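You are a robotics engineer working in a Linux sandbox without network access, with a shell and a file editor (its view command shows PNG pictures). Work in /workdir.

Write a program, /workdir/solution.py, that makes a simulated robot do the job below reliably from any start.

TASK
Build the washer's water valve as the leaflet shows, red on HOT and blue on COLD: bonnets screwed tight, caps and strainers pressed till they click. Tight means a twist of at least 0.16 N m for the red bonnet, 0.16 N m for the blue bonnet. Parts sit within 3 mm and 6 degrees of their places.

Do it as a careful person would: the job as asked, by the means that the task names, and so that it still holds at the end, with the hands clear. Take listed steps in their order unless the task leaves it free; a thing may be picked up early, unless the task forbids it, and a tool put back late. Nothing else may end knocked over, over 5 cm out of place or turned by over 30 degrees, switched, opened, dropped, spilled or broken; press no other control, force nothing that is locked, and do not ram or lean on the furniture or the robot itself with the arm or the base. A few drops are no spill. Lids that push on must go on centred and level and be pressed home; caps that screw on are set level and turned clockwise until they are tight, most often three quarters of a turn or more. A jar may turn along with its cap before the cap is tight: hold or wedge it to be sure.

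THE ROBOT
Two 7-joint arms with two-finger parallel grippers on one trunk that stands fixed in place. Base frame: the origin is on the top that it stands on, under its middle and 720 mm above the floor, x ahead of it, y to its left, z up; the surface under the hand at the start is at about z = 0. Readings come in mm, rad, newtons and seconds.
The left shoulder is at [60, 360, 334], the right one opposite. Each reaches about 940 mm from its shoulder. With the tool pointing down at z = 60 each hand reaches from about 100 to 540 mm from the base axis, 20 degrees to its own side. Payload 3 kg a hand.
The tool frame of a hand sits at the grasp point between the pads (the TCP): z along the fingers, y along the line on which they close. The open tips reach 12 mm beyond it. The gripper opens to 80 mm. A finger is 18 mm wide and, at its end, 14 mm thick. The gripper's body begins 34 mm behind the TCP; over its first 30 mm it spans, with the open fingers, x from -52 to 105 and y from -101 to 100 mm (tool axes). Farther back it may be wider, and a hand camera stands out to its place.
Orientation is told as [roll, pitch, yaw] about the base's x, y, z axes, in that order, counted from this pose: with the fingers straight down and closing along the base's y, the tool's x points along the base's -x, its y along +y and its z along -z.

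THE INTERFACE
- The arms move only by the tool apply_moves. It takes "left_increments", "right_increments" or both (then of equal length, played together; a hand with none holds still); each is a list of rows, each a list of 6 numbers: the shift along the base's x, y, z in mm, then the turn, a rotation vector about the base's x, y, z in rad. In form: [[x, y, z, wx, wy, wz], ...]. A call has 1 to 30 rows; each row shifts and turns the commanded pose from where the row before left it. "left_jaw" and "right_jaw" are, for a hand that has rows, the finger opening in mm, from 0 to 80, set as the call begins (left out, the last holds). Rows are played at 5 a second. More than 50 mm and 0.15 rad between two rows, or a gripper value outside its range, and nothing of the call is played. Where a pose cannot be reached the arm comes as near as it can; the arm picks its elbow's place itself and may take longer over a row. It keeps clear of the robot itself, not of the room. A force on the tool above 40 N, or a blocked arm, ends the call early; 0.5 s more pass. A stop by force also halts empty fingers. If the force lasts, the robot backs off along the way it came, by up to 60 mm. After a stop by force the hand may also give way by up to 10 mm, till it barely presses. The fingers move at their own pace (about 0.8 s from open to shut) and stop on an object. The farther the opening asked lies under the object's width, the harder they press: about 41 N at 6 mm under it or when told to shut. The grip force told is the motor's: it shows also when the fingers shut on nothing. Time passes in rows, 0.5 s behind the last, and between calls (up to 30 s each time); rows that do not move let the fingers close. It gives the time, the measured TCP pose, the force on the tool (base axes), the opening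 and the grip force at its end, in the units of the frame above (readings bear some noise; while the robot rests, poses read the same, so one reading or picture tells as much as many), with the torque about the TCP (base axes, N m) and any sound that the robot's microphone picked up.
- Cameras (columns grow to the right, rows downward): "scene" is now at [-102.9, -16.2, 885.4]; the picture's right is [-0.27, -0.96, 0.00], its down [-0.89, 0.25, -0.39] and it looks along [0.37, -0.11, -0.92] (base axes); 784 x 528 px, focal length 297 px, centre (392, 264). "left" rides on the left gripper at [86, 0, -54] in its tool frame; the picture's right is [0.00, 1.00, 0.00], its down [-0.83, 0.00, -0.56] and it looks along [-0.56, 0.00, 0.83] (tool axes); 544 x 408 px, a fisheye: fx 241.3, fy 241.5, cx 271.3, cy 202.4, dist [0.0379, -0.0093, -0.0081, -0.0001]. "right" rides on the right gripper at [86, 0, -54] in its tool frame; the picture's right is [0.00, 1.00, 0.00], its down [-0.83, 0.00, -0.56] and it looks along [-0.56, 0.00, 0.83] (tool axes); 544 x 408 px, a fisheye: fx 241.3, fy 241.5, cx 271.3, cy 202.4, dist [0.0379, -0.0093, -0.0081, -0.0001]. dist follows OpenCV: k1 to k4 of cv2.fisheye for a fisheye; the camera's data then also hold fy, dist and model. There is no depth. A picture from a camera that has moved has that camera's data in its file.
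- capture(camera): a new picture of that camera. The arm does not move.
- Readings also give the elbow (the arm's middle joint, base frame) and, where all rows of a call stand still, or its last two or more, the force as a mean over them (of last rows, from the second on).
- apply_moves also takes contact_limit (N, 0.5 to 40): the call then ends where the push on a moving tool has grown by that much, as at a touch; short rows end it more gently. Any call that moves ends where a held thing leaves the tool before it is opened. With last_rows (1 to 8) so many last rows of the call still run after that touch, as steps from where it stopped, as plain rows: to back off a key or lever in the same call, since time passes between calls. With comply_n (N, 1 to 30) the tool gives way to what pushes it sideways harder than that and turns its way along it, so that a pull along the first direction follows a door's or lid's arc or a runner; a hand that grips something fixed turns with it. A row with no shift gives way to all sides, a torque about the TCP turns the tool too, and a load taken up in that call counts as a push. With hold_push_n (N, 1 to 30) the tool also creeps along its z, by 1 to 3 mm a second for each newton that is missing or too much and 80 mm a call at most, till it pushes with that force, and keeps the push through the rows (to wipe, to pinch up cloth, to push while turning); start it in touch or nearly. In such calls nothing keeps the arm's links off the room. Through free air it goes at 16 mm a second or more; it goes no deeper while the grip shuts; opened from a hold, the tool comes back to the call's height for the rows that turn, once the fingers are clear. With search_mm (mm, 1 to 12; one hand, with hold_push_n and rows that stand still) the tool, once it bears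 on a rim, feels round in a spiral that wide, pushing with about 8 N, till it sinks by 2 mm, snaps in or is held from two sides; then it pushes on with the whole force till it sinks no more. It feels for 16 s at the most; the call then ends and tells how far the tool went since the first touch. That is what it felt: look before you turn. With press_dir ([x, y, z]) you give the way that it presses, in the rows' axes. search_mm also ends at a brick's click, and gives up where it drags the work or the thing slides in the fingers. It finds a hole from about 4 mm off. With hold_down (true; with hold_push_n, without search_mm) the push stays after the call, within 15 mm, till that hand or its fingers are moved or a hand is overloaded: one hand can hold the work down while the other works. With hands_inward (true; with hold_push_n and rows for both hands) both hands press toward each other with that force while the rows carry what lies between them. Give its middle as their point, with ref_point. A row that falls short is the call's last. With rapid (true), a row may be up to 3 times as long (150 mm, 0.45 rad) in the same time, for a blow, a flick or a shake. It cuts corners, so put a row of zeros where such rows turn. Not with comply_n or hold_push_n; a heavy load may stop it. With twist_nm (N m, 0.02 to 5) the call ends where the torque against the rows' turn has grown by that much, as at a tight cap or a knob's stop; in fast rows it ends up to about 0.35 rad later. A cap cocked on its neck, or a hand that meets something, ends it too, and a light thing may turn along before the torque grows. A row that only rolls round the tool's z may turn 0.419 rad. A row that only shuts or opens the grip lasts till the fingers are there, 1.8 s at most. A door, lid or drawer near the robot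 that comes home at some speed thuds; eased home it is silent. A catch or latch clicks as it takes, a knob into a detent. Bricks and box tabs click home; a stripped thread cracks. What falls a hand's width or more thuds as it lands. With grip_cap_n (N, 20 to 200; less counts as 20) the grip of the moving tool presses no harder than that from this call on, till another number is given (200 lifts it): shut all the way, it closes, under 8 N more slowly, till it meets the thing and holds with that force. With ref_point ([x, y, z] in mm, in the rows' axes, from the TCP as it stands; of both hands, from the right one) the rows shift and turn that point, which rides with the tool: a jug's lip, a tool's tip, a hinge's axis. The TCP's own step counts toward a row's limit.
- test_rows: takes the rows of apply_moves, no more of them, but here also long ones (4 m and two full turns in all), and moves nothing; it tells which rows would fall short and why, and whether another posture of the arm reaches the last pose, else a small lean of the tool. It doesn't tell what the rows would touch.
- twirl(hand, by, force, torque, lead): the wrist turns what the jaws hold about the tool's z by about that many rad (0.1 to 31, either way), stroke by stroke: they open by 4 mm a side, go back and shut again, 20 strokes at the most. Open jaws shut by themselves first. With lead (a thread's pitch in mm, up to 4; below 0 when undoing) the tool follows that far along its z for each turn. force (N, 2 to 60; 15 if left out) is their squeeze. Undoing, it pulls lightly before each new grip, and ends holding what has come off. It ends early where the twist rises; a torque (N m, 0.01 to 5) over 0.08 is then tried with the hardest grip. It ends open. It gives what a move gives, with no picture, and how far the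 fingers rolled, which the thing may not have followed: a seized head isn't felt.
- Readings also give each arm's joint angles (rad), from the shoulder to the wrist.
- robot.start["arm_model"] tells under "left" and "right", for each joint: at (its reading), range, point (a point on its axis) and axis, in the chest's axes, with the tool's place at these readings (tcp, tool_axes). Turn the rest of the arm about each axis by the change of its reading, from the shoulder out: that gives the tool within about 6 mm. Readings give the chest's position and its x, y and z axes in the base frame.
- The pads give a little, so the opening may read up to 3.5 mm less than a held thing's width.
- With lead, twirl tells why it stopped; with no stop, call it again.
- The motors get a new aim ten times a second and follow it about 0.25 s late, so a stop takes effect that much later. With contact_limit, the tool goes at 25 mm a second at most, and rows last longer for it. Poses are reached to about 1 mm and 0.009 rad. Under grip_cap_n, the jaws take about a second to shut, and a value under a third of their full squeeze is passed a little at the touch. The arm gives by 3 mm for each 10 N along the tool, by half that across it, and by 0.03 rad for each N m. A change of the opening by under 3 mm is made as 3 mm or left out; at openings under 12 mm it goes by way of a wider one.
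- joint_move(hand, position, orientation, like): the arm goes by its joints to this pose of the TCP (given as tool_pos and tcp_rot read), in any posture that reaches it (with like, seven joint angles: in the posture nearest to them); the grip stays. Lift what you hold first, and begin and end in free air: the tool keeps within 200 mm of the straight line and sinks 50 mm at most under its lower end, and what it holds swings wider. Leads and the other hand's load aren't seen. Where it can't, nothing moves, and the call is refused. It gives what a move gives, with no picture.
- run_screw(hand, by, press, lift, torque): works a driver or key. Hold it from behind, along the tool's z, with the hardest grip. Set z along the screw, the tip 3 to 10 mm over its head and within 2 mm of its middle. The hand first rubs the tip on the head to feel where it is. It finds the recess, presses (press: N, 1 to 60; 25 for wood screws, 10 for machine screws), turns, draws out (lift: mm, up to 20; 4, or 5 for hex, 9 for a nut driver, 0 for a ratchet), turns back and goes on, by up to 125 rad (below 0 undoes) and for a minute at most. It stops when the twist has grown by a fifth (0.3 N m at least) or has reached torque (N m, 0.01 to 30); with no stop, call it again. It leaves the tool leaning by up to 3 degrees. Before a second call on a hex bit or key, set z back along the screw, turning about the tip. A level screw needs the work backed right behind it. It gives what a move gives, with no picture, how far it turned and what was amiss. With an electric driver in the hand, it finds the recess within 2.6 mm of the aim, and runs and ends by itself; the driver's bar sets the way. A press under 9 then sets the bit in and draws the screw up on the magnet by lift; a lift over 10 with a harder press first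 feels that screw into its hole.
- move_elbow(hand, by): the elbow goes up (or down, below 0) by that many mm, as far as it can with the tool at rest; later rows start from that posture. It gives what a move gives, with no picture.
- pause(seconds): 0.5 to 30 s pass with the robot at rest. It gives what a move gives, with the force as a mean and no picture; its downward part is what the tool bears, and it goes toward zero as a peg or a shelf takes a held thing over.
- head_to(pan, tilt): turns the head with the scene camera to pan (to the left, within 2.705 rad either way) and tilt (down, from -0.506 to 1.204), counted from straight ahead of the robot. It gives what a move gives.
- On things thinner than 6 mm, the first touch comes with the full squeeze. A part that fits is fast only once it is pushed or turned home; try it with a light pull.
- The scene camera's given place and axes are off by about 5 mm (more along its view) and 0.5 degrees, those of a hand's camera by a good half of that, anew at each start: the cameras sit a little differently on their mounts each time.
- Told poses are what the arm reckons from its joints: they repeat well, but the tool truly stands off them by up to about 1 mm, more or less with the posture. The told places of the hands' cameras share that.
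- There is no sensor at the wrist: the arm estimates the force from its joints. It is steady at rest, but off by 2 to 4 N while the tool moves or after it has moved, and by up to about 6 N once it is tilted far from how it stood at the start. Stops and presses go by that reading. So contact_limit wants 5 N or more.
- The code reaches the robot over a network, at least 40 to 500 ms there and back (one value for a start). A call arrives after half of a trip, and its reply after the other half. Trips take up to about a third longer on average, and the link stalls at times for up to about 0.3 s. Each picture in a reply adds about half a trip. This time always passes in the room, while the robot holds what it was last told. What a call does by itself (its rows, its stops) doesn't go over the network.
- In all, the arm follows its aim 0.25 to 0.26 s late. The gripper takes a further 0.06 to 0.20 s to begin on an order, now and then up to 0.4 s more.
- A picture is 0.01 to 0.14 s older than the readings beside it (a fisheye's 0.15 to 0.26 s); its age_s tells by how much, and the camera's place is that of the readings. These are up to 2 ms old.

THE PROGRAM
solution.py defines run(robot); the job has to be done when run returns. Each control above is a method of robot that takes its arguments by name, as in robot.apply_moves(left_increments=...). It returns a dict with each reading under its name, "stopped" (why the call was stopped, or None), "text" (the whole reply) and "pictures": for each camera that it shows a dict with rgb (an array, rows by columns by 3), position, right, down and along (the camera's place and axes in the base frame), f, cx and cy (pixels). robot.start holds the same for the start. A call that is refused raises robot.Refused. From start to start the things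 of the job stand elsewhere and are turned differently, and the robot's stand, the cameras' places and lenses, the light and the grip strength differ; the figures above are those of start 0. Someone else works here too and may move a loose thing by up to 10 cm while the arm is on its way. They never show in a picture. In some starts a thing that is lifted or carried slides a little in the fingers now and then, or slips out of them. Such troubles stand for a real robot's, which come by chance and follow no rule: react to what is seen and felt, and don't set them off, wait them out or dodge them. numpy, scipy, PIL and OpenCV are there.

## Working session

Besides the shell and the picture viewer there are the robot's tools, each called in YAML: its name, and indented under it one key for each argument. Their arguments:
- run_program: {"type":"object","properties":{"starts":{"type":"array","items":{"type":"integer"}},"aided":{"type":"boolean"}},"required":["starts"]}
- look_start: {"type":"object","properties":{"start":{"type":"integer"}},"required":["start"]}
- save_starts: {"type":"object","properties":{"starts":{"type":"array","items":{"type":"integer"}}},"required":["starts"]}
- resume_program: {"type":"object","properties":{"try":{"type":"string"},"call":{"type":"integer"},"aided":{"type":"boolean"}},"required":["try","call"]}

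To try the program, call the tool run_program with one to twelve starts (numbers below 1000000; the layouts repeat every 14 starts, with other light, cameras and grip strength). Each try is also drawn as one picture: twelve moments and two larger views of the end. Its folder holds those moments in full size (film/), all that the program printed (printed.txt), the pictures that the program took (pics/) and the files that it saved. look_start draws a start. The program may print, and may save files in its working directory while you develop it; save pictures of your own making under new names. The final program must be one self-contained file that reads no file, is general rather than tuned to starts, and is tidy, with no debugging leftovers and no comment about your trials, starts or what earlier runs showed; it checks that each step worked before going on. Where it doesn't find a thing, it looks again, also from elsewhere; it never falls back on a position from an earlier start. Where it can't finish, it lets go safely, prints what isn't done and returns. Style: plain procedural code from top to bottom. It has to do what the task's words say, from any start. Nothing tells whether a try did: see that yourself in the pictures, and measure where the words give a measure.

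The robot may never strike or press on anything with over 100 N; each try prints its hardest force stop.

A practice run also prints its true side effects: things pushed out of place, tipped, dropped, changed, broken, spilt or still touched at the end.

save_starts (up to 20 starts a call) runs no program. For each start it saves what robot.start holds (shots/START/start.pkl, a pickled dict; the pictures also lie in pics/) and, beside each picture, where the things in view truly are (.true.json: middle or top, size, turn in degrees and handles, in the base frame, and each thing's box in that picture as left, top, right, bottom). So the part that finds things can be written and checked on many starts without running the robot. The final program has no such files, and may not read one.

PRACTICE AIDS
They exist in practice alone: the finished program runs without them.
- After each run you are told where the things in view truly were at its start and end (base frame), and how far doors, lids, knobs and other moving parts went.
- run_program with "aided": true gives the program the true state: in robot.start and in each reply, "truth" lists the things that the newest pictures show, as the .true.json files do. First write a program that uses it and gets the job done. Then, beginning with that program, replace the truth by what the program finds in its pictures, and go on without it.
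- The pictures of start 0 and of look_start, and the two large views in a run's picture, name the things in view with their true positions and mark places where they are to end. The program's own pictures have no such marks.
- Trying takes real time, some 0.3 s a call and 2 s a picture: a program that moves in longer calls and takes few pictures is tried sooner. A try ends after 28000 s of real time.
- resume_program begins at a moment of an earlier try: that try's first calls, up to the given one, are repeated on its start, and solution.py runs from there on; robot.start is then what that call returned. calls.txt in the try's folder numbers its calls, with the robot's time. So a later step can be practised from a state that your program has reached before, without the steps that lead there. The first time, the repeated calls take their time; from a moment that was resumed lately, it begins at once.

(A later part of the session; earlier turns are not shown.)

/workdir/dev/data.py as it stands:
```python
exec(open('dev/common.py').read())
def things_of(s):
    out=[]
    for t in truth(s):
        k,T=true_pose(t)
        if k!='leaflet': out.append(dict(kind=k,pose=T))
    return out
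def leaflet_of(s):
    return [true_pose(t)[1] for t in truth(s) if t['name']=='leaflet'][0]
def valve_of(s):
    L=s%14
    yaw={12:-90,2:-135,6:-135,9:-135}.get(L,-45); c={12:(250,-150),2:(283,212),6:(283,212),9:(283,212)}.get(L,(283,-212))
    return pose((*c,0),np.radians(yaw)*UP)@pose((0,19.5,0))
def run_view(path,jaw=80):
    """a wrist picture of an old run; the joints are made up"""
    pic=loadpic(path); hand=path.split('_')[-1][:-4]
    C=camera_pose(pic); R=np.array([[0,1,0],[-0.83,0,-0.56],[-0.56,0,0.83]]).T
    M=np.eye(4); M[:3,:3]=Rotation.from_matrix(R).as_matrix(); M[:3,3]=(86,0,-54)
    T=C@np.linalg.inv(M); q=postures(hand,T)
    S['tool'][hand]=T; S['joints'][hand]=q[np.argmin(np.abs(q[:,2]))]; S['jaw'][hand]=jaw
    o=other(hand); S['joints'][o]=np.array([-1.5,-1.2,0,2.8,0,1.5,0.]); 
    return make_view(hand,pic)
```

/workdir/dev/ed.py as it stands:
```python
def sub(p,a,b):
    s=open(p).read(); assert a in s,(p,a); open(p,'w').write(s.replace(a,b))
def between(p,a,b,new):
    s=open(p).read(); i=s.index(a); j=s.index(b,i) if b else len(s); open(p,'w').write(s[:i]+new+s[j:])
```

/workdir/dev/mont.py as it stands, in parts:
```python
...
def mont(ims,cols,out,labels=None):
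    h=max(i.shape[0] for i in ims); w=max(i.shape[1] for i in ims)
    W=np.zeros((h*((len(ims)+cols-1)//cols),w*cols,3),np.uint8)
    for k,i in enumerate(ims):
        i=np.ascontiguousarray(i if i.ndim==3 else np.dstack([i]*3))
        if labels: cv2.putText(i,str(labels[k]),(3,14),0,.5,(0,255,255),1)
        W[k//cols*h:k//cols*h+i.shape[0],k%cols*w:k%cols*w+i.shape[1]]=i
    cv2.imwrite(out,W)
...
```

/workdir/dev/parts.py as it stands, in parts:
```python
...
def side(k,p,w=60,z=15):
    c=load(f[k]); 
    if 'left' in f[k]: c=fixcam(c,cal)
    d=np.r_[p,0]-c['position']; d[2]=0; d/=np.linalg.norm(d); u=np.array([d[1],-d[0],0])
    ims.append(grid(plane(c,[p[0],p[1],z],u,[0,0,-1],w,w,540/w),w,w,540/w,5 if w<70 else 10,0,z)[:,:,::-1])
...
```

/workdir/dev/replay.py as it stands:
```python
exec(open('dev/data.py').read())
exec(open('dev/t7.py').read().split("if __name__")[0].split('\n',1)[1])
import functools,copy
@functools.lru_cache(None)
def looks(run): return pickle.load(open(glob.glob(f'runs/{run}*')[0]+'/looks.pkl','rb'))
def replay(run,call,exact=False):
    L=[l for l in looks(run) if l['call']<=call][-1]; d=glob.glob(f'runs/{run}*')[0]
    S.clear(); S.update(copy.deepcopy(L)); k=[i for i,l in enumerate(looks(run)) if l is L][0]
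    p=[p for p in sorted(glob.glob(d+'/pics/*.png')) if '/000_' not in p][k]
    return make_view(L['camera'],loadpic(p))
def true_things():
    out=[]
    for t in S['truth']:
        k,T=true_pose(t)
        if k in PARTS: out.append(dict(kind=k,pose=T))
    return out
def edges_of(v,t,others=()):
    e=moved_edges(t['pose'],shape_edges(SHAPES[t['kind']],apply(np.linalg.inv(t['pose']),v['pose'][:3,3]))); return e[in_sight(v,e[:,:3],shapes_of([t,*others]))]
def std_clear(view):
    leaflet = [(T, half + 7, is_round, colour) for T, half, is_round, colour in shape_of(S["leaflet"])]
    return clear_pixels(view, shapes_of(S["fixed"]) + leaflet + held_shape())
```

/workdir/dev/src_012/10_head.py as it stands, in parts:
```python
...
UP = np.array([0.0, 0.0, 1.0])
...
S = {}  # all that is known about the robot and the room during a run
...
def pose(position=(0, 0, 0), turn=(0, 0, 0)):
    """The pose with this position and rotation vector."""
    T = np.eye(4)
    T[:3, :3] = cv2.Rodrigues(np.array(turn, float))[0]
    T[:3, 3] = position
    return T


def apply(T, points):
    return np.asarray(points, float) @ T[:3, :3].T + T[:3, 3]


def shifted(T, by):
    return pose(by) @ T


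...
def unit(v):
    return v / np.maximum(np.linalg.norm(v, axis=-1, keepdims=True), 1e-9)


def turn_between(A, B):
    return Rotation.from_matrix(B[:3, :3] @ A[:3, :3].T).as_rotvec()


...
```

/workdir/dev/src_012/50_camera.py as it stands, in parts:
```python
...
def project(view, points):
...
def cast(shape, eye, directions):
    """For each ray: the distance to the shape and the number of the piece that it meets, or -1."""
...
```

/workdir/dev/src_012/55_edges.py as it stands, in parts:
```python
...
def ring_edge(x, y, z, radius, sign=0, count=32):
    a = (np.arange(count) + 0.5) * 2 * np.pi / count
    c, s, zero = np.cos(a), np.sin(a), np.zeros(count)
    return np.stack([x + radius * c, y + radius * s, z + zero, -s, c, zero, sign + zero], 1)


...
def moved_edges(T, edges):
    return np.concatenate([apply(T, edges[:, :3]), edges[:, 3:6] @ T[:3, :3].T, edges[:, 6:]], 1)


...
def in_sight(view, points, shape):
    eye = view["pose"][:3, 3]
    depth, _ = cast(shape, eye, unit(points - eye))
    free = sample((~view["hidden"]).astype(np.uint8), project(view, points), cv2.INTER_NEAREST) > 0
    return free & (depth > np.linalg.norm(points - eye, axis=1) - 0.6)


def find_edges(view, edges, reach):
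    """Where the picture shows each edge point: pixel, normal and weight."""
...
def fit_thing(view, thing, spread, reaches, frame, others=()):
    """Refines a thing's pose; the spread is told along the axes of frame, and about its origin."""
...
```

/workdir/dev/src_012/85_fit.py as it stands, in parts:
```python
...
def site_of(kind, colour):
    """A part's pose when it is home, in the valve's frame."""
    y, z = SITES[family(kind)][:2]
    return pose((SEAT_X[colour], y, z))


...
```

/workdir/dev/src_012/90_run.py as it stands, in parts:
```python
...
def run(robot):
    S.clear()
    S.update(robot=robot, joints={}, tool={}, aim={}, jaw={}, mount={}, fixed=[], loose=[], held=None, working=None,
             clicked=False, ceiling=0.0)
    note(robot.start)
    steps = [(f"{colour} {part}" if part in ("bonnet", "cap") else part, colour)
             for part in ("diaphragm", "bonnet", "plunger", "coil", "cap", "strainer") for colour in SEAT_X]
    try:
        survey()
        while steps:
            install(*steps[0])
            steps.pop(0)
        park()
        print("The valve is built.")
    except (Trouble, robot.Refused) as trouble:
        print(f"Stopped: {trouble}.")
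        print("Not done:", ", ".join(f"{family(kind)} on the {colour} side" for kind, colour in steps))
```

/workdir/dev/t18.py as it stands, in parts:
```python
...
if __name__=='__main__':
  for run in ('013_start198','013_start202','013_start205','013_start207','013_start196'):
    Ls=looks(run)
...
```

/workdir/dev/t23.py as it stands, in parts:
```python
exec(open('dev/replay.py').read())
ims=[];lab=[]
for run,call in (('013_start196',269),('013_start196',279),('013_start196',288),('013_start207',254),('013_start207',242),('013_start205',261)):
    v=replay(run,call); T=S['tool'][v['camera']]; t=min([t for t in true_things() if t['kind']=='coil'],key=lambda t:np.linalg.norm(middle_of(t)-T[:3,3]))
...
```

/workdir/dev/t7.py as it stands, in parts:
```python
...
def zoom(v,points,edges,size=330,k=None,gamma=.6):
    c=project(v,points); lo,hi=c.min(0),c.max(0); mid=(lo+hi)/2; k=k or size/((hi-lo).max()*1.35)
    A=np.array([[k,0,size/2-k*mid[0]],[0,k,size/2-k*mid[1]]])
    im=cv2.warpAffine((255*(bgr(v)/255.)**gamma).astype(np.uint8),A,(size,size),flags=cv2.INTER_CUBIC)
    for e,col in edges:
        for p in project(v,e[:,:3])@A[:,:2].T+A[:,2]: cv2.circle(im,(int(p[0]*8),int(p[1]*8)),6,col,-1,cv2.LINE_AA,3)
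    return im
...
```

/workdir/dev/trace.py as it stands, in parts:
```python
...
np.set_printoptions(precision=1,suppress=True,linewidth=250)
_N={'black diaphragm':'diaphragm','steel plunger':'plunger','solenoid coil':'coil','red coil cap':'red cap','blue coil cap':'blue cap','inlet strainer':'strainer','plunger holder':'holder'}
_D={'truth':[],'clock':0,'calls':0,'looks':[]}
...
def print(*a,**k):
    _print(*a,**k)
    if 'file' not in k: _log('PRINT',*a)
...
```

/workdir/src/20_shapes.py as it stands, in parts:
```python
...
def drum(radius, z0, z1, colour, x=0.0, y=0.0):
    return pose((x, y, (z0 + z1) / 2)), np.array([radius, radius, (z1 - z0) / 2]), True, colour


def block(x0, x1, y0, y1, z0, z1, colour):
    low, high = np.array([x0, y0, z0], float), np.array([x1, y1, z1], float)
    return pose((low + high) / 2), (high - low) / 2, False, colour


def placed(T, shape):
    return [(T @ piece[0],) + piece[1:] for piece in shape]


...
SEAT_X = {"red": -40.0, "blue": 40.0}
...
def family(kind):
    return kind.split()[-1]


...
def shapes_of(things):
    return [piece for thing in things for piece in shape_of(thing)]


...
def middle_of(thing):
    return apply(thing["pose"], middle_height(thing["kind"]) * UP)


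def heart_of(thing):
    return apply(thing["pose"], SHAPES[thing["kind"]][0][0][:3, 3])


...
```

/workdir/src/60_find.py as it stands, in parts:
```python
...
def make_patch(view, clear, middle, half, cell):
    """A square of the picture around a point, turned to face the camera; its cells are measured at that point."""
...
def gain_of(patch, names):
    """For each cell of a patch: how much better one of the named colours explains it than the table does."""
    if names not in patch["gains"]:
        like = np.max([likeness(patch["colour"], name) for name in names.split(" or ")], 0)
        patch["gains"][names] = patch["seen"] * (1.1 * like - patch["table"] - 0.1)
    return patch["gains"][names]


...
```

View /workdir/a.png

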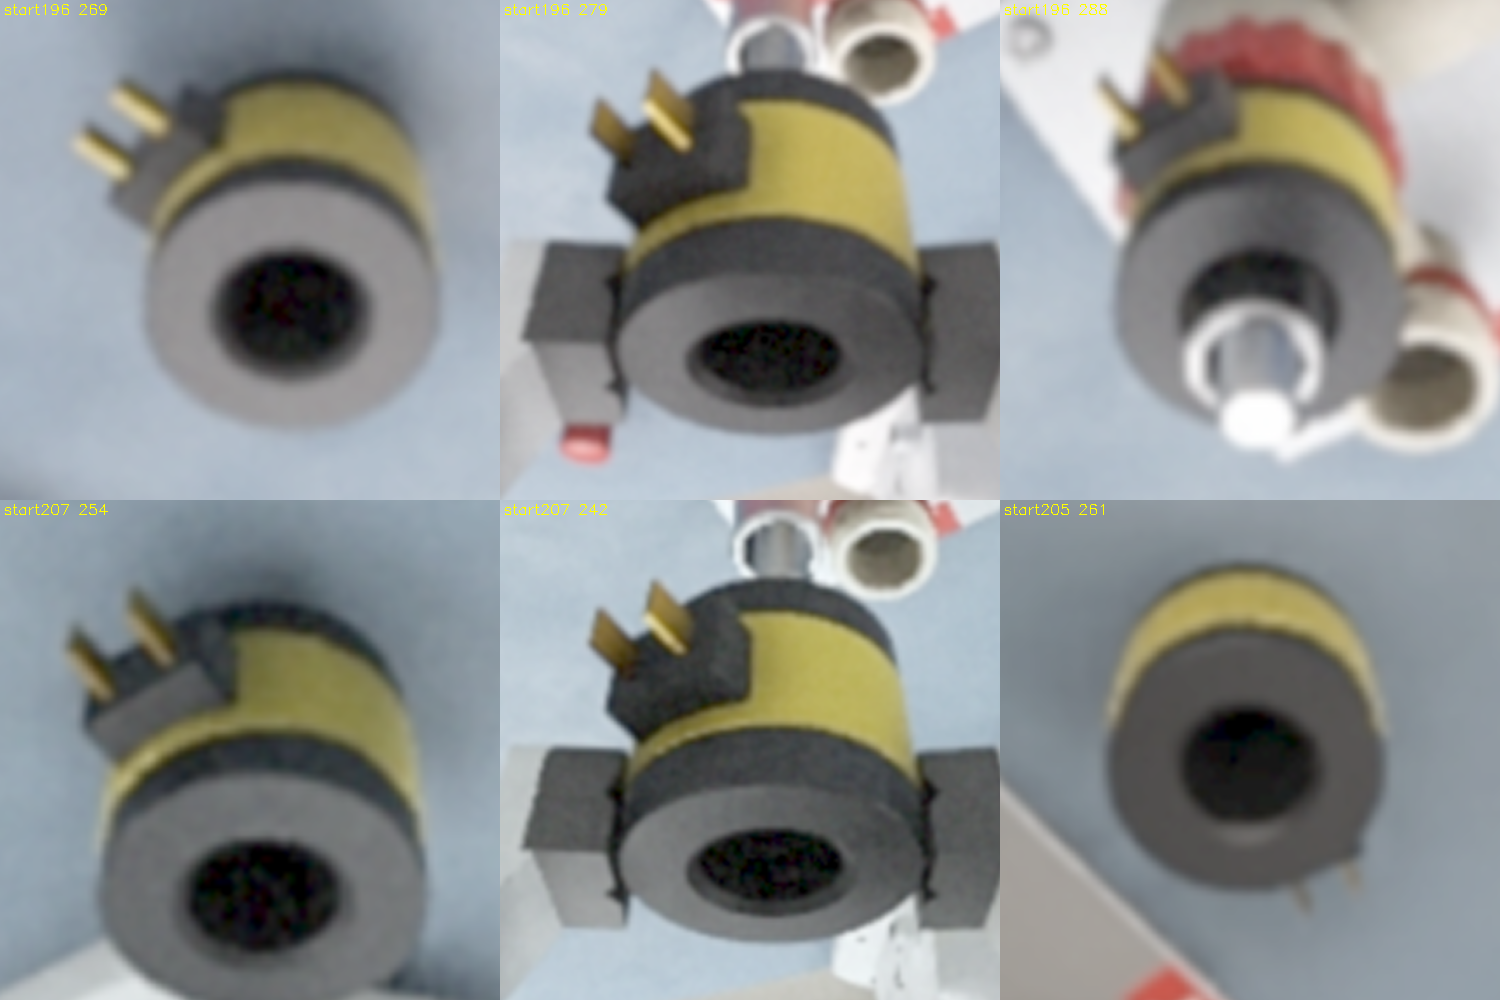

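```bash
cd /workdir && cat > dev/t24.py <<'E'
exec(open('dev/replay.py').read())
names='rb ry y0 y1 bx by bz0 bz1 px pz0 pz1 py pw bore zb'.split()
p0=np.array([18,18.2,6,28,7.5,24,14,26,4,17,23,31,.4,8.3,0.])
def shape(p):
    rb,ry,y0,y1,bx,by,bz0,bz1,px,pz0,pz1,py,pw,bore,zb=p
    return [drum(ry,y0,y1,'yellow'),drum(rb,zb,y0,'black'),drum(rb,y1,33.9,'black'),block(-bx,bx,15,by,bz0,bz1,'black'),block(-px-pw,-px+pw,by,py,pz0,pz1,'yellow'),block(px-pw,px+pw,by,py,pz0,pz1,'yellow'),drum(bore,33.9,34,'bore')]
def le(a,b,n=6):
    a,b=np.array(a,float),np.array(b,float); al=(np.arange(n)[:,None]+.5)/n
    return np.concatenate([a+al*(b-a),np.tile(np.r_[unit(b-a),0],(n,1))],1)
def alle(sh,eye):
    E=[]
    for T,(a,b,c),rd,_ in sh:
        if rd:
            x,y,_=apply(np.linalg.inv(T),eye); own=[ring_edge(0,0,z,a,0,40) for z in(-c,c)]
            for t in np.arctan2(y,x)+np.arccos(min(a/np.hypot(x,y),.99))*np.array([-1,1]): own.append(le((a*np.cos(t),a*np.sin(t),-c),(a*np.cos(t),a*np.sin(t),c)))
        else:
            C=np.array([(i*a,j*b,k*c) for i in(-1,1) for j in(-1,1) for k in(-1,1)])
            own=[le(C[i],C[i+bit]) for i in range(8) for bit in(1,2,4) if not i&bit]
        E.append(moved_edges(T,np.concatenate(own)))
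    return np.concatenate(E)
def keep(sh,eye,E):
    ac=.7*unit(np.cross(E[:,:3]-eye,E[:,3:6])); col=np.array([q[3] for q in sh]+['none'])
    one,two=(col[cast(sh,eye,unit(E[:,:3]+s*ac-eye))[1]] for s in(-1,1)); return one!=two
V=[]
for run in ('013_start196','013_start201','013_start207','013_start205','013_start198'):
    n=0
    for L in looks(run):
        if L['camera']=='scene' or L['camera'] not in L['mount']: continue
        S.clear(); S.update(L); T=L['tool'][L['camera']]
        c=[t for t in true_things() if t['kind']=='coil' and np.linalg.norm(middle_of(t)-T[:3,3])<115]
        if not c or not L['fixed'] or len(L['fixed'])<7 or len(L['fixed'])>8: continue
        t=min(c,key=lambda t:np.linalg.norm(middle_of(t)-T[:3,3]))
        if n<7: v=replay(run,L['call']); V.append((v,t['pose'],run[-3:]+' '+str(L['call']),L['held'] is not None)); n+=1
print(len(V),[x[2:] for x in V])
x=np.r_[p0,np.zeros(3*len(V))]; n=len(p0); sig=np.r_[np.ones(n)*2,np.ones(3*len(V))*.6]; x0=x.copy(); sig[12]=.05
def P(x,k): return shifted(V[k][1],x[n+3*k:n+3*k+3])
for reach in (4,3,3,2,2,2):
    M=[]
    for k,(v,_,_,_) in enumerate(V):
        T=P(x,k); eye=apply(np.linalg.inv(T),v['pose'][:3,3]); sh=shape(x[:n]); E=alle(sh,eye); m=keep(sh,eye,E)&in_sight(v,apply(T,E[:,:3]),placed(T,sh))
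        M.append((eye,m,find_edges(v,moved_edges(T,E[m]),reach)))
    def res(x):
        sh=shape(x[:n]); return np.concatenate([((project(V[k][0],apply(P(x,k),alle(sh,eye)[m,:3]))-at)*no).sum(1)*np.sqrt(w) for k,(eye,m,(at,no,w)) in enumerate(M)]+[(x-x0)/sig*.5])
    x=least_squares(res,x,loss='cauchy',f_scale=.25*reach,max_nfev=4,diff_step=None).x
    print(dict(zip(names,x[:n].round(2))),np.median(np.abs(res(x))),flush=True)
print(x[n:].reshape(-1,3).T)
ims=[];lab=[]
for k,(v,_,l,_) in list(enumerate(V))[::3][:8]:
    eye,m,_=M[k]; e=moved_edges(P(x,k),alle(shape(x[:n]),eye)[m]); ims.append(zoom(v,e[:,:3],[(e,(0,255,0))],380,gamma=.5)); lab.append(l)
mont(ims,4,'a.png',lab)
E
time python dev/t24.py 2>&1 | sed 's/np.float64//g'
```

```text
27 [('196 269', False), ('196 272', False), ('196 279', True), ('196 288', False), ('196 293', False), ('196 304', True), ('196 311', False), ('201 240', False), ('201 249', True), ('201 256', False), ('201 261', False), ('201 269', True), ('201 278', False), ('207 229', False), ('207 232', False), ('207 242', True), ('207 251', False), ('207 254', False), ('207 260', False), ('207 263', False), ('205 261', False), ('205 267', False), ('205 270', False), ('205 276', False), ('205 279', False), ('205 285', False), ('205 288', False)]
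{'rb': (17.93), 'ry': (17.9), 'y0': (6.88), 'y1': (26.38), 'bx': (7.23), 'by': (23.84), 'bz0': (12.16), 'bz1': (23.93), 'px': (3.91), 'pz0': (15.35), 'pz1': (20.66), 'py': (31.01), 'pw': (0.15), 'bore': (9.05), 'zb': (0.24)} 0.5339223117691136
{'rb': (18.01), 'ry': (17.97), 'y0': (7.2), 'y1': (26.53), 'bx': (7.34), 'by': (23.83), 'bz0': (10.78), 'bz1': (23.78), 'px': (3.76), 'pz0': (15.03), 'pz1': (20.33), 'py': (30.97), 'pw': (0.09), 'bore': (9.39), 'zb': (0.52)} 0.4035516277501569
{'rb': (17.99), 'ry': (17.96), 'y0': (6.84), 'y1': (26.25), 'bx': (7.36), 'by': (23.96), 'bz0': (10.9), 'bz1': (23.39), 'px': (3.66), 'pz0': (14.58), 'pz1': (20.07), 'py': (30.97), 'pw': (0.05), 'bore': (9.57), 'zb': (0.18)} 0.40081335359304693
{'rb': (18.06), 'ry': (18.04), 'y0': (6.7), 'y1': (26.13), 'bx': (7.49), 'by': (24.04), 'bz0': (10.87), 'bz1': (23.07), 'px': (3.59), 'pz0': (14.22), 'pz1': (20.0), 'py': (31.08), 'pw': (0.02), 'bore': (9.69), 'zb': (-0.21)} 0.2972783751929454
{'rb': (18.04), 'ry': (18.02), 'y0': (6.61), 'y1': (26.08), 'bx': (7.53), 'by': (24.04), 'bz0': (10.84), 'bz1': (22.88), 'px': (3.55), 'pz0': (14.11), 'pz1': (19.93), 'py': (31.06), 'pw': (0.0), 'bore': (9.72), 'zb': (-0.31)} 0.2844335562229203
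{'rb': (18.04), 'ry': (18.01), 'y0': (6.56), 'y1': (26.04), 'bx': (7.55), 'by': (24.05), 'bz0': (10.84), 'bz1': (22.8), 'px': (3.52), 'pz0': (14.15), 'pz1': (19.91), 'py': (31.08), 'pw': (0.0), 'bore': (9.74), 'zb': (-0.38)} 0.28067838751084007
[[ 0.57  0.8  -0.45  0.81  0.43  1.66  2.2   0.22  1.64  0.11  1.48  0.22 -0.25 -0.8  -0.91 -1.27 -1.01 -0.81 -0.4  -0.61  0.43  0.35  0.53  0.33  0.36  0.78  0.31]
 [-0.05 -0.05  0.68  0.49  0.43  0.97  0.39 -1.02 -0.67 -0.64 -0.46 -0.42 -1.18  0.42  0.56  0.3   0.89 -0.42 -0.13 -0.08 -0.41 -0.29 -0.48 -0.42 -0.15 -0.17 -0.45]
 [ 0.42  0.2   0.56  1.25  0.81  0.63 -0.43  0.63  0.41  0.29 -0.02  1.28  1.42  0.64  1.05  1.03  1.4   0.4   0.57  0.56 -1.95 -1.47 -1.27 -1.56 -1.33 -2.33 -1.92]]
real	2m10.074s
user	2m13.435s
sys	0m0.623s
```

View /workdir/a.png

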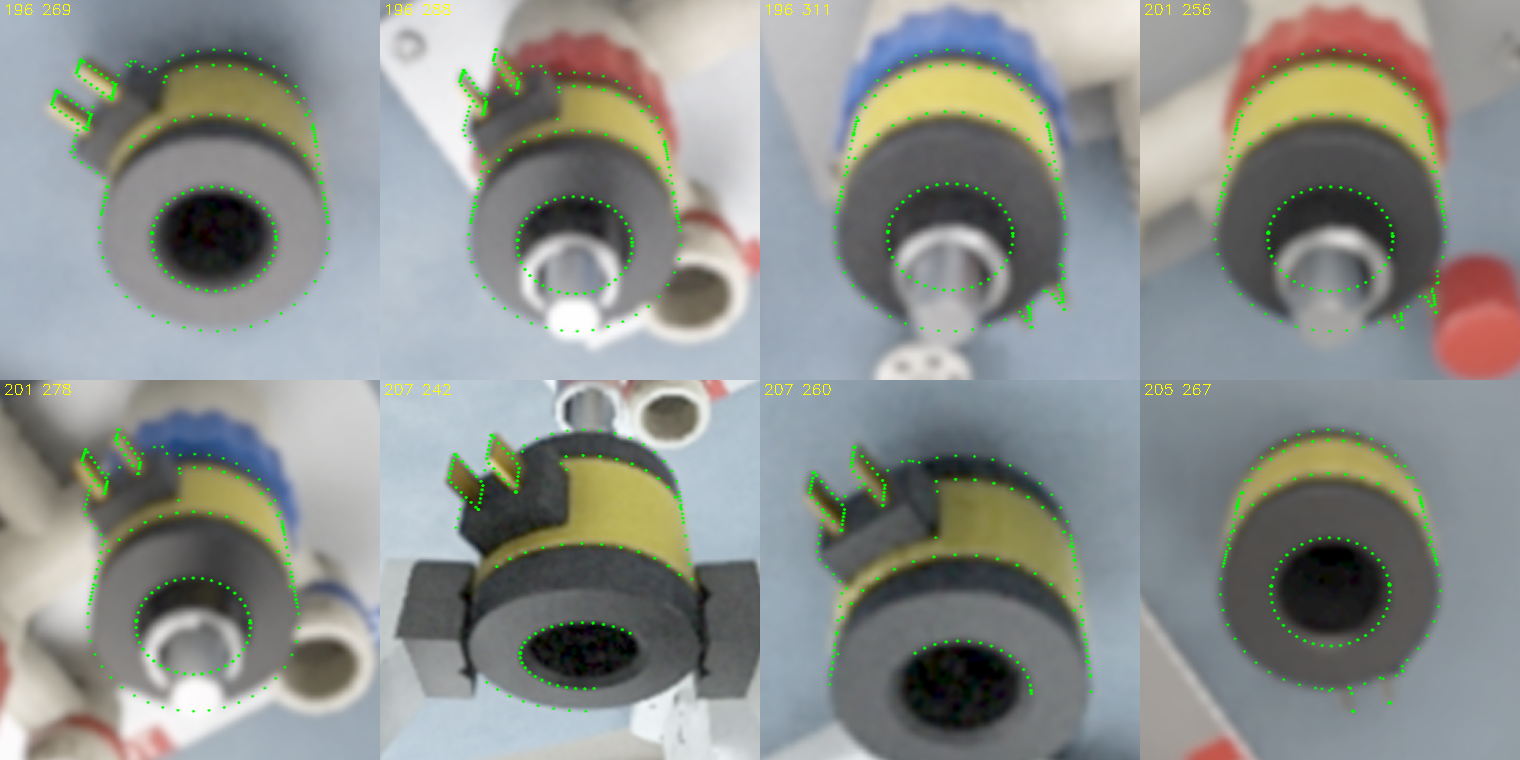

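```bash
cd /workdir && python - <<'E'
exec(open('dev/ed.py').read())
between('src/20_shapes.py','    "coil": [','    "strainer"','''    "coil": [drum(18, 7, 26.6, "yellow"), drum(18, 0, 7, "black"), drum(18, 26.6, 34, "black"),
             block(-7.5, 7.5, 15, 24, 11, 23, "black"), block(-3.8, -3.2, 24, 31, 14, 20, "yellow"),
             block(3.2, 3.8, 24, 31, 14, 20, "yellow")],
''')
E
cat > dev/t25.py <<'E'
exec(open('dev/replay.py').read())
rng=np.random.default_rng(0)
for run in ('013_start196','013_start201','013_start207','013_start205','013_start198'):
    n=0
    for L in looks(run):
        if L['camera']=='scene' or L['camera'] not in L['mount']: continue
        S.clear(); S.update(L); T=L['tool'][L['camera']]
        c=[t for t in true_things() if t['kind']=='coil' and np.linalg.norm(middle_of(t)-T[:3,3])<115]
        if not c or not L['fixed'] or len(L['fixed'])<7 or len(L['fixed'])>8: continue
        t=min(c,key=lambda t:np.linalg.norm(middle_of(t)-T[:3,3]))
        n+=1
        if n>7: break
        v=replay(run,L['call']); out=[]
        eye=apply(np.linalg.inv(t['pose']),v['pose'][:3,3])
        for d in (0,-.3,-.15,-.07,.07,.15,.3):
            t0=dict(t,pose=t['pose']@pose(turn=d*UP))
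            if L['held']: P,sh=fit_thing(v,t0,[0.5,0.6,1.5,0.005,0.02,0.1],(4,3,2,2),T)
            else: P,sh=fit_thing(v,t0,[2,2,.2 if t['pose'][2,3]<9 else 1.5,1e-3,1e-3,.1],(5,4,3,2,2),pose(heart_of(t0)),S['fixed'])
            r=np.degrees(turn_between(t['pose'],P)); out.append(f'{r[2]:5.1f}/{sh:.2f}')
            if d==0: o0=f"{P[:3,3]-t['pose'][:3,3]} {r[:2].round(1)}"
        print(run[-3:],L['call'],'held' if L['held'] else f"z{t['pose'][2,3]:.0f}",f'{np.degrees(np.arctan2(eye[0],eye[1])):4.0f}',*out,o0,flush=True)
E
time python dev/t25.py
```

```text
196 269 z0   53  -0.5/0.86 -16.2/0.77  -0.6/0.85  -0.6/0.86   0.3/0.88  13.5/0.71  13.8/0.69 [0.58 0.04 0.02] [ 0. -0.]
196 272 z0   33   0.3/0.88 -14.9/0.72   0.3/0.86   0.3/0.86   0.4/0.87  13.9/0.74  14.1/0.72 [0.83 0.1  0.02] [ 0. -0.]
196 279 held   33   1.1/0.80 -18.5/0.60 -12.1/0.64  -6.0/0.63   1.5/0.77   6.6/0.60  16.0/0.68 [-0.56  0.3   0.06] [-0.2  0.5]
196 288 z58   34   0.9/0.85 -13.3/0.77  -8.2/0.67   0.7/0.85   1.1/0.86  10.2/0.71  14.5/0.71 [0.66 0.38 0.23] [-0. -0.]
196 293 z0 -158  -2.5/0.91 -17.2/0.91  -2.7/0.91  -2.6/0.91   1.3/0.94   8.7/0.82  14.8/0.85 [ 0.31  0.5  -0.01] [-0. -0.]
196 304 held -146  -4.4/0.96 -21.5/1.00 -11.4/0.97  -7.9/0.98   0.2/0.98   4.1/0.97  12.6/0.96 [1.21 0.61 0.93] [ 0.4 -0.7]
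196 311 z58 -145   0.3/0.86 -15.0/0.86  -1.7/0.90  -0.3/0.83   0.5/0.90   9.7/0.76  14.3/0.81 [1.89 0.25 0.01] [-0.  0.]
201 240 z0 -154  -2.9/0.92 -18.8/0.95 -13.2/0.92  -3.3/0.88   0.9/0.95   1.4/0.96  13.3/0.84 [ 0.17 -0.99  0.05] [-0. -0.]
201 249 held -149   1.2/0.92 -15.9/0.95  -7.0/0.96  -3.9/0.91   3.3/0.93  11.2/0.96  18.2/0.93 [ 1.09 -0.78  0.51] [ 0.1 -0.3]
201 256 z58 -148  -0.9/0.91 -15.8/0.92  -1.1/0.93  -0.9/0.91   0.1/0.93   5.1/0.87  13.7/0.82 [ 0.11 -0.57 -0.48] [-0.  0.]
201 261 z0   26   0.8/0.81 -13.7/0.68 -13.3/0.68   0.5/0.82   0.8/0.80   1.6/0.78  15.3/0.71 [ 1.16 -0.43 -0.08] [0. 0.]
201 269 held   33   2.2/0.80 -14.8/0.64  -7.9/0.67  -0.3/0.68   2.5/0.78   7.9/0.63  16.0/0.71 [-0.4  -0.77  0.24] [-0.1  0.6]
201 278 z58   33   1.0/0.84 -15.6/0.66  -6.8/0.64   1.1/0.85   1.1/0.86  11.9/0.69  17.9/0.80 [-0.56 -1.29 -0.01] [-0. -0.]
207 229 z0   64   0.2/0.95 -14.3/0.78  -7.0/0.81   0.1/0.96   0.2/0.97   7.7/0.80  14.6/0.78 [-0.95  0.36  0.01] [-0.  0.]
207 232 z0   35   0.4/0.88 -15.3/0.74 -13.6/0.69   0.4/0.91   0.6/0.92   0.6/0.86  14.7/0.73 [-0.99  0.31  0.05] [-0.  0.]
207 242 held   32   0.7/0.74 -17.9/0.58 -12.4/0.59  -7.5/0.56   1.0/0.66   5.0/0.56  15.1/0.65 [-1.43 -0.02  0.96] [-0.3  1.1]
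207 251 z58   32   1.6/0.84 -13.9/0.72 -12.5/0.76   0.4/0.80   1.6/0.85   1.6/0.83  15.3/0.77 [-1.09  0.65  0.65] [-0.  0.]
207 254 z0   33   0.4/0.86 -14.4/0.70 -13.0/0.67   0.3/0.87   0.5/0.86   1.0/0.82  14.6/0.69 [-0.85 -0.32  0.01] [-0. -0.]
207 260 z0   34   0.1/0.87 -14.7/0.71 -12.9/0.67   0.0/0.89   0.0/0.88   1.5/0.83  14.4/0.71 [-0.48 -0.14  0.03] [-0. -0.]
207 263 z0   33   0.5/0.85 -14.7/0.70 -13.1/0.76   0.2/0.84   0.7/0.84   1.5/0.84  15.2/0.72 [-0.72 -0.12  0.03] [-0. -0.]
205 261 z0 -156   0.9/0.91 -13.0/0.85  -0.4/0.89   0.3/0.86   0.7/0.88   1.3/0.88  14.4/0.78 [-0.47 -0.68 -0.04] [-0.  0.]
205 267 z0 -166   1.1/0.88 -15.5/0.88  -2.7/0.89   0.8/0.88   1.1/0.89   1.6/0.89  14.6/0.81 [-0.22 -0.66 -0.06] [-0.  0.]
205 270 z0 -164   0.7/0.87 -13.2/0.88  -1.1/0.90   0.7/0.91   0.8/0.91   7.4/0.77  13.9/0.79 [-0.12 -0.84 -0.  ] [0. 0.]
205 276 z0 -153   0.7/0.90 -13.3/0.85  -0.7/0.89   0.5/0.90   0.6/0.87   2.9/0.85  14.2/0.76 [-0.33 -0.6  -0.02] [0. 0.]
205 279 z0 -167   1.0/0.87 -12.3/0.91  -3.3/0.89   0.7/0.88   0.9/0.89   1.4/0.88  14.5/0.83 [-0.29 -0.6  -0.03] [-0.  0.]
205 285 z0 -167   0.0/0.89 -16.6/0.86  -2.9/0.84  -0.6/0.89   1.2/0.86  10.6/0.79  14.4/0.81 [-0.14 -0.71 -0.07] [0. 0.]
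205 288 z0 -164   1.5/0.88 -13.2/0.90  -2.4/0.86   1.3/0.89   1.5/0.89   1.5/0.90  14.2/0.79 [-0.36 -0.9  -0.03] [-0.  0.]
real	0m10.398s
user	0m10.032s
sys	0m0.235s
```

```bash
cd /workdir && cat > dev/t26.py <<'E'
exec(open('dev/replay.py').read())
for run in sys.argv[1:]:
    out=[]
    for L in looks(run):
        if not L['held'] or L['camera']=='scene': continue
        S.clear(); S.update(L); T=L['tool'][L['camera']]; k=L['held']['kind']
        c=[t for t in true_things() if t['kind']==k and np.linalg.norm(middle_of(t)-T[:3,3])<60]
        if not c: out.append(f"{L['call']} {k[:8]} none"); continue
        h=dict(kind=k,pose=T@L['held']['pose']); t=min(c,key=lambda t:np.linalg.norm(middle_of(t)-T[:3,3]))
        d=(middle_of(t)-middle_of(h))@T[:3,:3]; a=np.degrees(np.cross(h['pose'][:3,2],t['pose'][:3,2]))@T[:3,:3]
        if np.abs(d).max()>2 or np.abs(a).max()>2.5: out.append(f"{L['call']} {k[:8]} {d.round(1)} {a.round()}")
    print(run,len([L for L in looks(run) if L['held']]),out)
E
python dev/t26.py 013_start196 013_start198 013_start201 013_start202 013_start205 013_start207 013_start208; sed -n 60,104p runs/013_start198/log.txt | cut -c1-200
```

```text
013_start196 19 ['123 red bonn [2.1 0.  0.1] [ 0. 38.  0.]', '202 blue bon [-0.2  0.2 -0.3] [ 1. 38.  6.]']
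013_start198 9 ['104 red bonn [-0.5 -0.1  0.1] [  0. -38.  -0.]', '146 blue bon [2.  0.2 0.1] [ 0. 38.  1.]']
013_start201 18 ['109 red bonn [-0.3 -0.1  0.3] [ 0. 38.  0.]', '174 blue bon [-0.1 -0.3 -0.3] [ 1. 38.  5.]', '329 strainer [ 3.8 -0.4  3.6] [ 2. -2. -0.]', '348 strainer [ 1.3 -0.1  2.8] [ 1. -1. -0.]', '371 strainer [-0.8  0.2 -1.3] [  1. -15.   1.]', '391 strainer [-0.2  0.4  2.6] [ 0. -1. -0.]']
013_start202 2 []
013_start205 10 ['142 red bonn [ 0.6  0.4 -0.6] [-0. 39. -0.]', '189 blue bon [ 0.8 -0.7  0.1] [-0. 39. -0.]']
013_start207 10 ['93 red bonn [0.3 0.5 0.3] [ 0. 38.  0.]', '164 blue bon [-1.4 -0.3 -1. ] [  2. -37.  -5.]']
013_start208 12 ['117 red bonn [-1.3  0.1 -0.6] [ -0. -38.   0.]', '161 blue bon [ 0.5  0.5 -0.1] [ -0. -38.   0.]', '256 plunger [-2.  -0.2 -0.6] [-0.  0.  0.]', '291 plunger [-0.2  0.1  0.1] [-0.  1. 57.]', '312 plunger [ 6.2 -0.6 -2.1] [ 0. -8.  1.]']
[141  378s] REFUSED joint_move it found no way there; nothing moved
[146  393s]     fit blue bonnet moved [ 0.8 -0.7 -1.1] [-0.   1.3 -0. ] share 0.81 true-est [-0.9 -2.2  0.3] tilt 21 yaw 91.0 est yaw -90 tilt 20
[148  398s]     lower [0.2 0.6 0.8]
[153  404s]   was put [458.2 239.4 123.3] cpu 9s
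[153  404s]   pick blue bonnet right [459.8 253.6  42. ] lean -0.00 tilt 0.00
[160  420s]     fit blue bonnet moved [-0.1  0.7  0. ] [-0. -0. -0.] share 0.77 true-est [-0.2 -0.2 -0. ] tilt 0 yaw 97.0 est yaw -0 tilt 0
[160  420s]     fit blue bonnet moved [0.5 0.3 0. ] [ 0.  0. -0.] share 0.77 true-est [-0.2 -0.2 -0. ] tilt 0 yaw 97.0 est yaw -0 tilt 0
[164  430s]   picked w 15.0
[164  430s]   fit_part blue bonnet blue 0
[168  435s]     fit blue bonnet moved [ 0.1 -0.  -0.6] [ 0.1  0.1 -0. ] share 0.70 true-est [ 0.6  0.1 -0.3] tilt 0 yaw 112.0 est yaw 15 tilt 0
[168  435s]     valve [-0.5  0.2 -0.3] [-0. -0.  0.] 0.88
[170  438s]     lower [-0.2 -0.5  7.7]
[171  488s]      twirl {'by': 12, 'force': 30, 'torque': 0.22, 'lead': 2.0} [266.9 170.9  86.9] F [-0.4, -1.3, 0.1] w 25.1 None {'fingers rolled': 12.008, 'strokes': 6}
[172  523s]      twirl {'by': 12, 'force': 30, 'torque': 0.22, 'lead': 2.0} [267.2 171.   85.1] F [-0.6, 0.6, -0.5] w 24.4 the twist at the wrist rose to the torque asked for {'fingers rolled': 6.615,
[177  529s]     fit blue bonnet moved [ 0.1 -0.   1. ] [0.  0.2 0. ] share 0.89 true-est [-0.2  0.  -1. ] tilt 0 yaw 115.0 est yaw -135 tilt 0
[177  529s] install plunger red
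[177  529s]   pick plunger right [157. 122.  59.] lean -0.00 tilt 0.00
[180  532s]     fit plunger moved [ 0.1 -0.1 -0. ] [ 0. -0.  0.] share 0.75 true-est [0.  0.4 0. ] tilt 0 yaw -151.0 est yaw 29 tilt 0
[184  541s]      apply_moves {} [157.6 123.  114.7] F [-0.9, -0.4, -2.5] w 0.0 stopped in row 5 (right hand): the held thing left the tool {"right joints allow a turn about the tool's z of": [3.142, -
[184  541s] PRINT the plunger slipped out of the fingers; trying again
[184  541s] RECOVER
[188  545s]   pick plunger right [157.7 122.6  59. ] lean -0.00 tilt 0.00
[191  549s]     fit plunger moved [ 0.2 -0.8 -0. ] [ 0.  0. -0.] share 0.83 true-est [ 0.2 -0.   0. ] tilt 0 yaw -152.0 est yaw 29 tilt 0
[195  558s]   picked w 8.6
[195  558s]   fit_part plunger red 1
[198  562s]     fit plunger moved [-0.7 -0.1 -1.1] [ 0.  -0.6  0. ] share 0.91 true-est [ 0.4  0.3 -1. ] tilt 0 yaw -166.0 est yaw 15 tilt 1
[198  562s]     valve [-0.2 -0.  -0.2] [-0.1 -0.1  0. ] 0.94
[200  568s]     lower [0.7 0.4 1.8]
[205  574s]     fit plunger moved [-0.2  0.   0.3] [-0.1 -0.3  0. ] share 0.76 true-est [-0.2  0.1 -0.3] tilt 0 yaw -166.0 est yaw -135 tilt 0
[205  574s] install plunger blue
[205  574s]   pick plunger right [108.6  95.7  59. ] lean 0.00 tilt 0.00
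[208  578s]     fit plunger moved [-0.2 -0.1 -0. ] [ 0.  0. -0.] share 0.74 true-est [0.4 0.2 0. ] tilt 0 yaw -151.0 est yaw 29 tilt 0
[212  586s]   picked w 8.6
[212  586s]   fit_part plunger blue 0
[215  589s]     fit plunger moved [-0.6 -0.2 -0.9] [-0.1 -0.5 -0. ] share 0.85 true-est [ 0.1 -0.5 -0.3] tilt 0 yaw -150.0 est yaw 30 tilt 1
[215  589s]     valve [-0.3  0.  -0.2] [-0.  -0.  -0.1] 0.92
[217  595s]     lower [-0.2 -0.1  1.6]
[222  602s]     fit plunger moved [ 0.2 -0.2 -0. ] [0.4 0.4 0. ] share 0.60 true-est [ 0.2 -0.1  0. ] tilt 0 yaw -150.0 est yaw -135 tilt 1
[222  602s] install coil red
[222  602s]   pick coil right [198.2 385.5  34.7] lean -0.45 tilt 0.00
[222  602s] REFUSED joint_move it found no way there; nothing moved
[223  606s] REFUSED joint_move it found no way there; nothing moved
[224  607s] REFUSED joint_move it found no way there; nothing moved
[225  608s] REFUSED joint_move it found no way there; nothing moved
[226  609s] PRINT the right arm does not take its planned way; trying again
```

```bash
cd /workdir && cat > dev/t27.py <<'E'
exec(open('dev/replay.py').read())
import collections
def shows(view, thing):
    patch = make_patch(view, ~view["hidden"], heart_of(thing), 45, 0.8)
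    names = []
    for shape in (shapes_of([thing] + S["fixed"]), shapes_of(S["fixed"])):
        names.append(np.array([piece[3] for piece in shape] + ["table"])[cast(shape, patch["eye"], unit(patch["points"] - patch["eye"]))[1]])
    differ = (names[0] != names[1]) & (patch["seen"] > 0.5)
    gain = sum(sign * gain_of(patch, name)[differ & (side == name)].sum() for sign, side in zip((1, -1), names) for name in set(side[differ]))
    return gain / (differ.sum() + 1), differ.sum()
STEPS=[(f"{colour} {part}" if part in ("bonnet", "cap") else part, colour) for part in ("diaphragm", "bonnet", "plunger", "coil", "cap", "strainer") for colour in SEAT_X]
R=collections.defaultdict(list)
for run in ('013_start196','013_start201','013_start207','013_start205','013_start198','013_start208'):
    for L in looks(run):
        if L['camera']=='scene' or L['camera'] not in L['mount'] or L['held']: continue
        T=L['tool'][L['camera']]; n=len(L['fixed'])-1
        if n>=12 or np.linalg.norm(T[:2,3]-L['middle'][:2])>80: continue
        v=replay(run,L['call']); V=S['fixed'][0]['pose']
        for m in (n,n+1):
            if m>=12 or (m>n and n%2): continue
            k,c=STEPS[m]; t=dict(kind=k,pose=V@site_of(k,c))
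            pres=any(x['kind']==k and np.linalg.norm(middle_of(x)-middle_of(t))<6 for x in true_things())
            s,cnt=shows(v,t); P,sh=fit_thing(v,t,[0.4,0.4,1,0.01,0.01,1e-3],(3,2,2),t['pose'],S['fixed'])
            R[(family(k),pres)].append(f'{s:.2f}/{sh:.2f}')
for k in sorted(R): print(k,*R[k])
E
time python dev/t27.py
```

```text
('bonnet', False) -0.73/0.35 -0.70/0.34 -0.74/0.31 -0.82/0.27 -0.54/0.20 -0.41/0.35
('bonnet', True) 0.86/0.75 0.84/0.73 0.83/0.75 0.90/0.78 0.85/0.84 0.80/0.80 0.88/0.82 0.83/0.68 0.81/0.81 0.89/0.88 0.86/0.78 0.80/0.84
('cap', False) -0.50/0.11 -0.65/0.25
('cap', True) 0.87/0.91 0.83/0.80 0.88/0.76 0.89/0.78
('coil', False) -0.83/0.22 -0.83/0.19 -0.81/0.23
('coil', True) 0.69/0.78 0.75/0.89 0.78/0.91 0.62/0.82 0.63/0.60
('diaphragm', False) -0.71/0.59 -0.63/0.39 -0.63/0.41 -0.96/0.55 -0.59/0.39 -0.79/0.68
('diaphragm', True) 0.38/0.65 0.47/0.63 0.44/0.47 0.36/0.59 0.48/0.61 0.53/0.61 0.42/0.62 0.42/0.62 0.42/0.65 0.48/0.63 0.40/0.56 0.44/0.61
('plunger', False) -0.54/0.62 -0.29/0.58 -0.60/0.54 -0.47/0.59 -0.33/0.22 -0.54/0.10 -0.38/0.61 -0.52/0.10 -0.37/0.52 -0.54/0.14 -0.38/0.59 -0.57/0.10 -0.42/0.55 -0.52/0.14 -0.40/0.65 -0.55/0.10 -0.40/0.48 -0.49/0.10 -0.36/0.68 -0.57/0.10 -0.40/0.68 -0.56/0.10 -0.42/0.61 -0.54/0.10 -0.41/0.55 -0.52/0.14 -0.39/0.59 -0.54/0.05 -0.40/0.82 -0.56/0.10 -0.42/0.55 -0.46/0.19 -0.37/0.59 -0.54/0.10 -0.39/0.50 -0.53/0.10 -0.39/0.50 -0.52/0.10 -0.38/0.59 -0.56/0.10 -0.40/0.73 -0.56/0.10 -0.41/0.64 -0.52/0.14 -0.39/0.52 -0.55/0.10 -0.42/0.64 -0.51/0.10 -0.39/0.57 -0.50/0.10 -0.37/0.64 -0.52/0.10 -0.39/0.64 -0.53/0.10 -0.40/0.48 -0.56/0.10 -0.41/0.64 -0.50/0.10 -0.38/0.59 -0.57/0.10 -0.42/0.73 -0.46/0.10 -0.37/0.64 -0.50/0.10 -0.37/0.57 -0.50/0.10 -0.36/0.59 -0.55/0.10 -0.40/0.50 -0.55/0.10 -0.38/0.70 -0.51/0.10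 -0.40/0.55
('plunger', True) 0.31/0.73 0.33/0.46 0.35/0.65 0.24/0.65 0.35/0.77 0.21/0.77 0.41/0.69 0.26/0.69 0.25/0.76 0.33/0.68
('strainer', False) -0.48/0.41 -0.50/0.50
('strainer', True) 0.20/0.77 0.34/0.78 0.08/0.59 0.30/0.61
real	0m20.480s
user	0m20.290s
sys	0m0.203s
```

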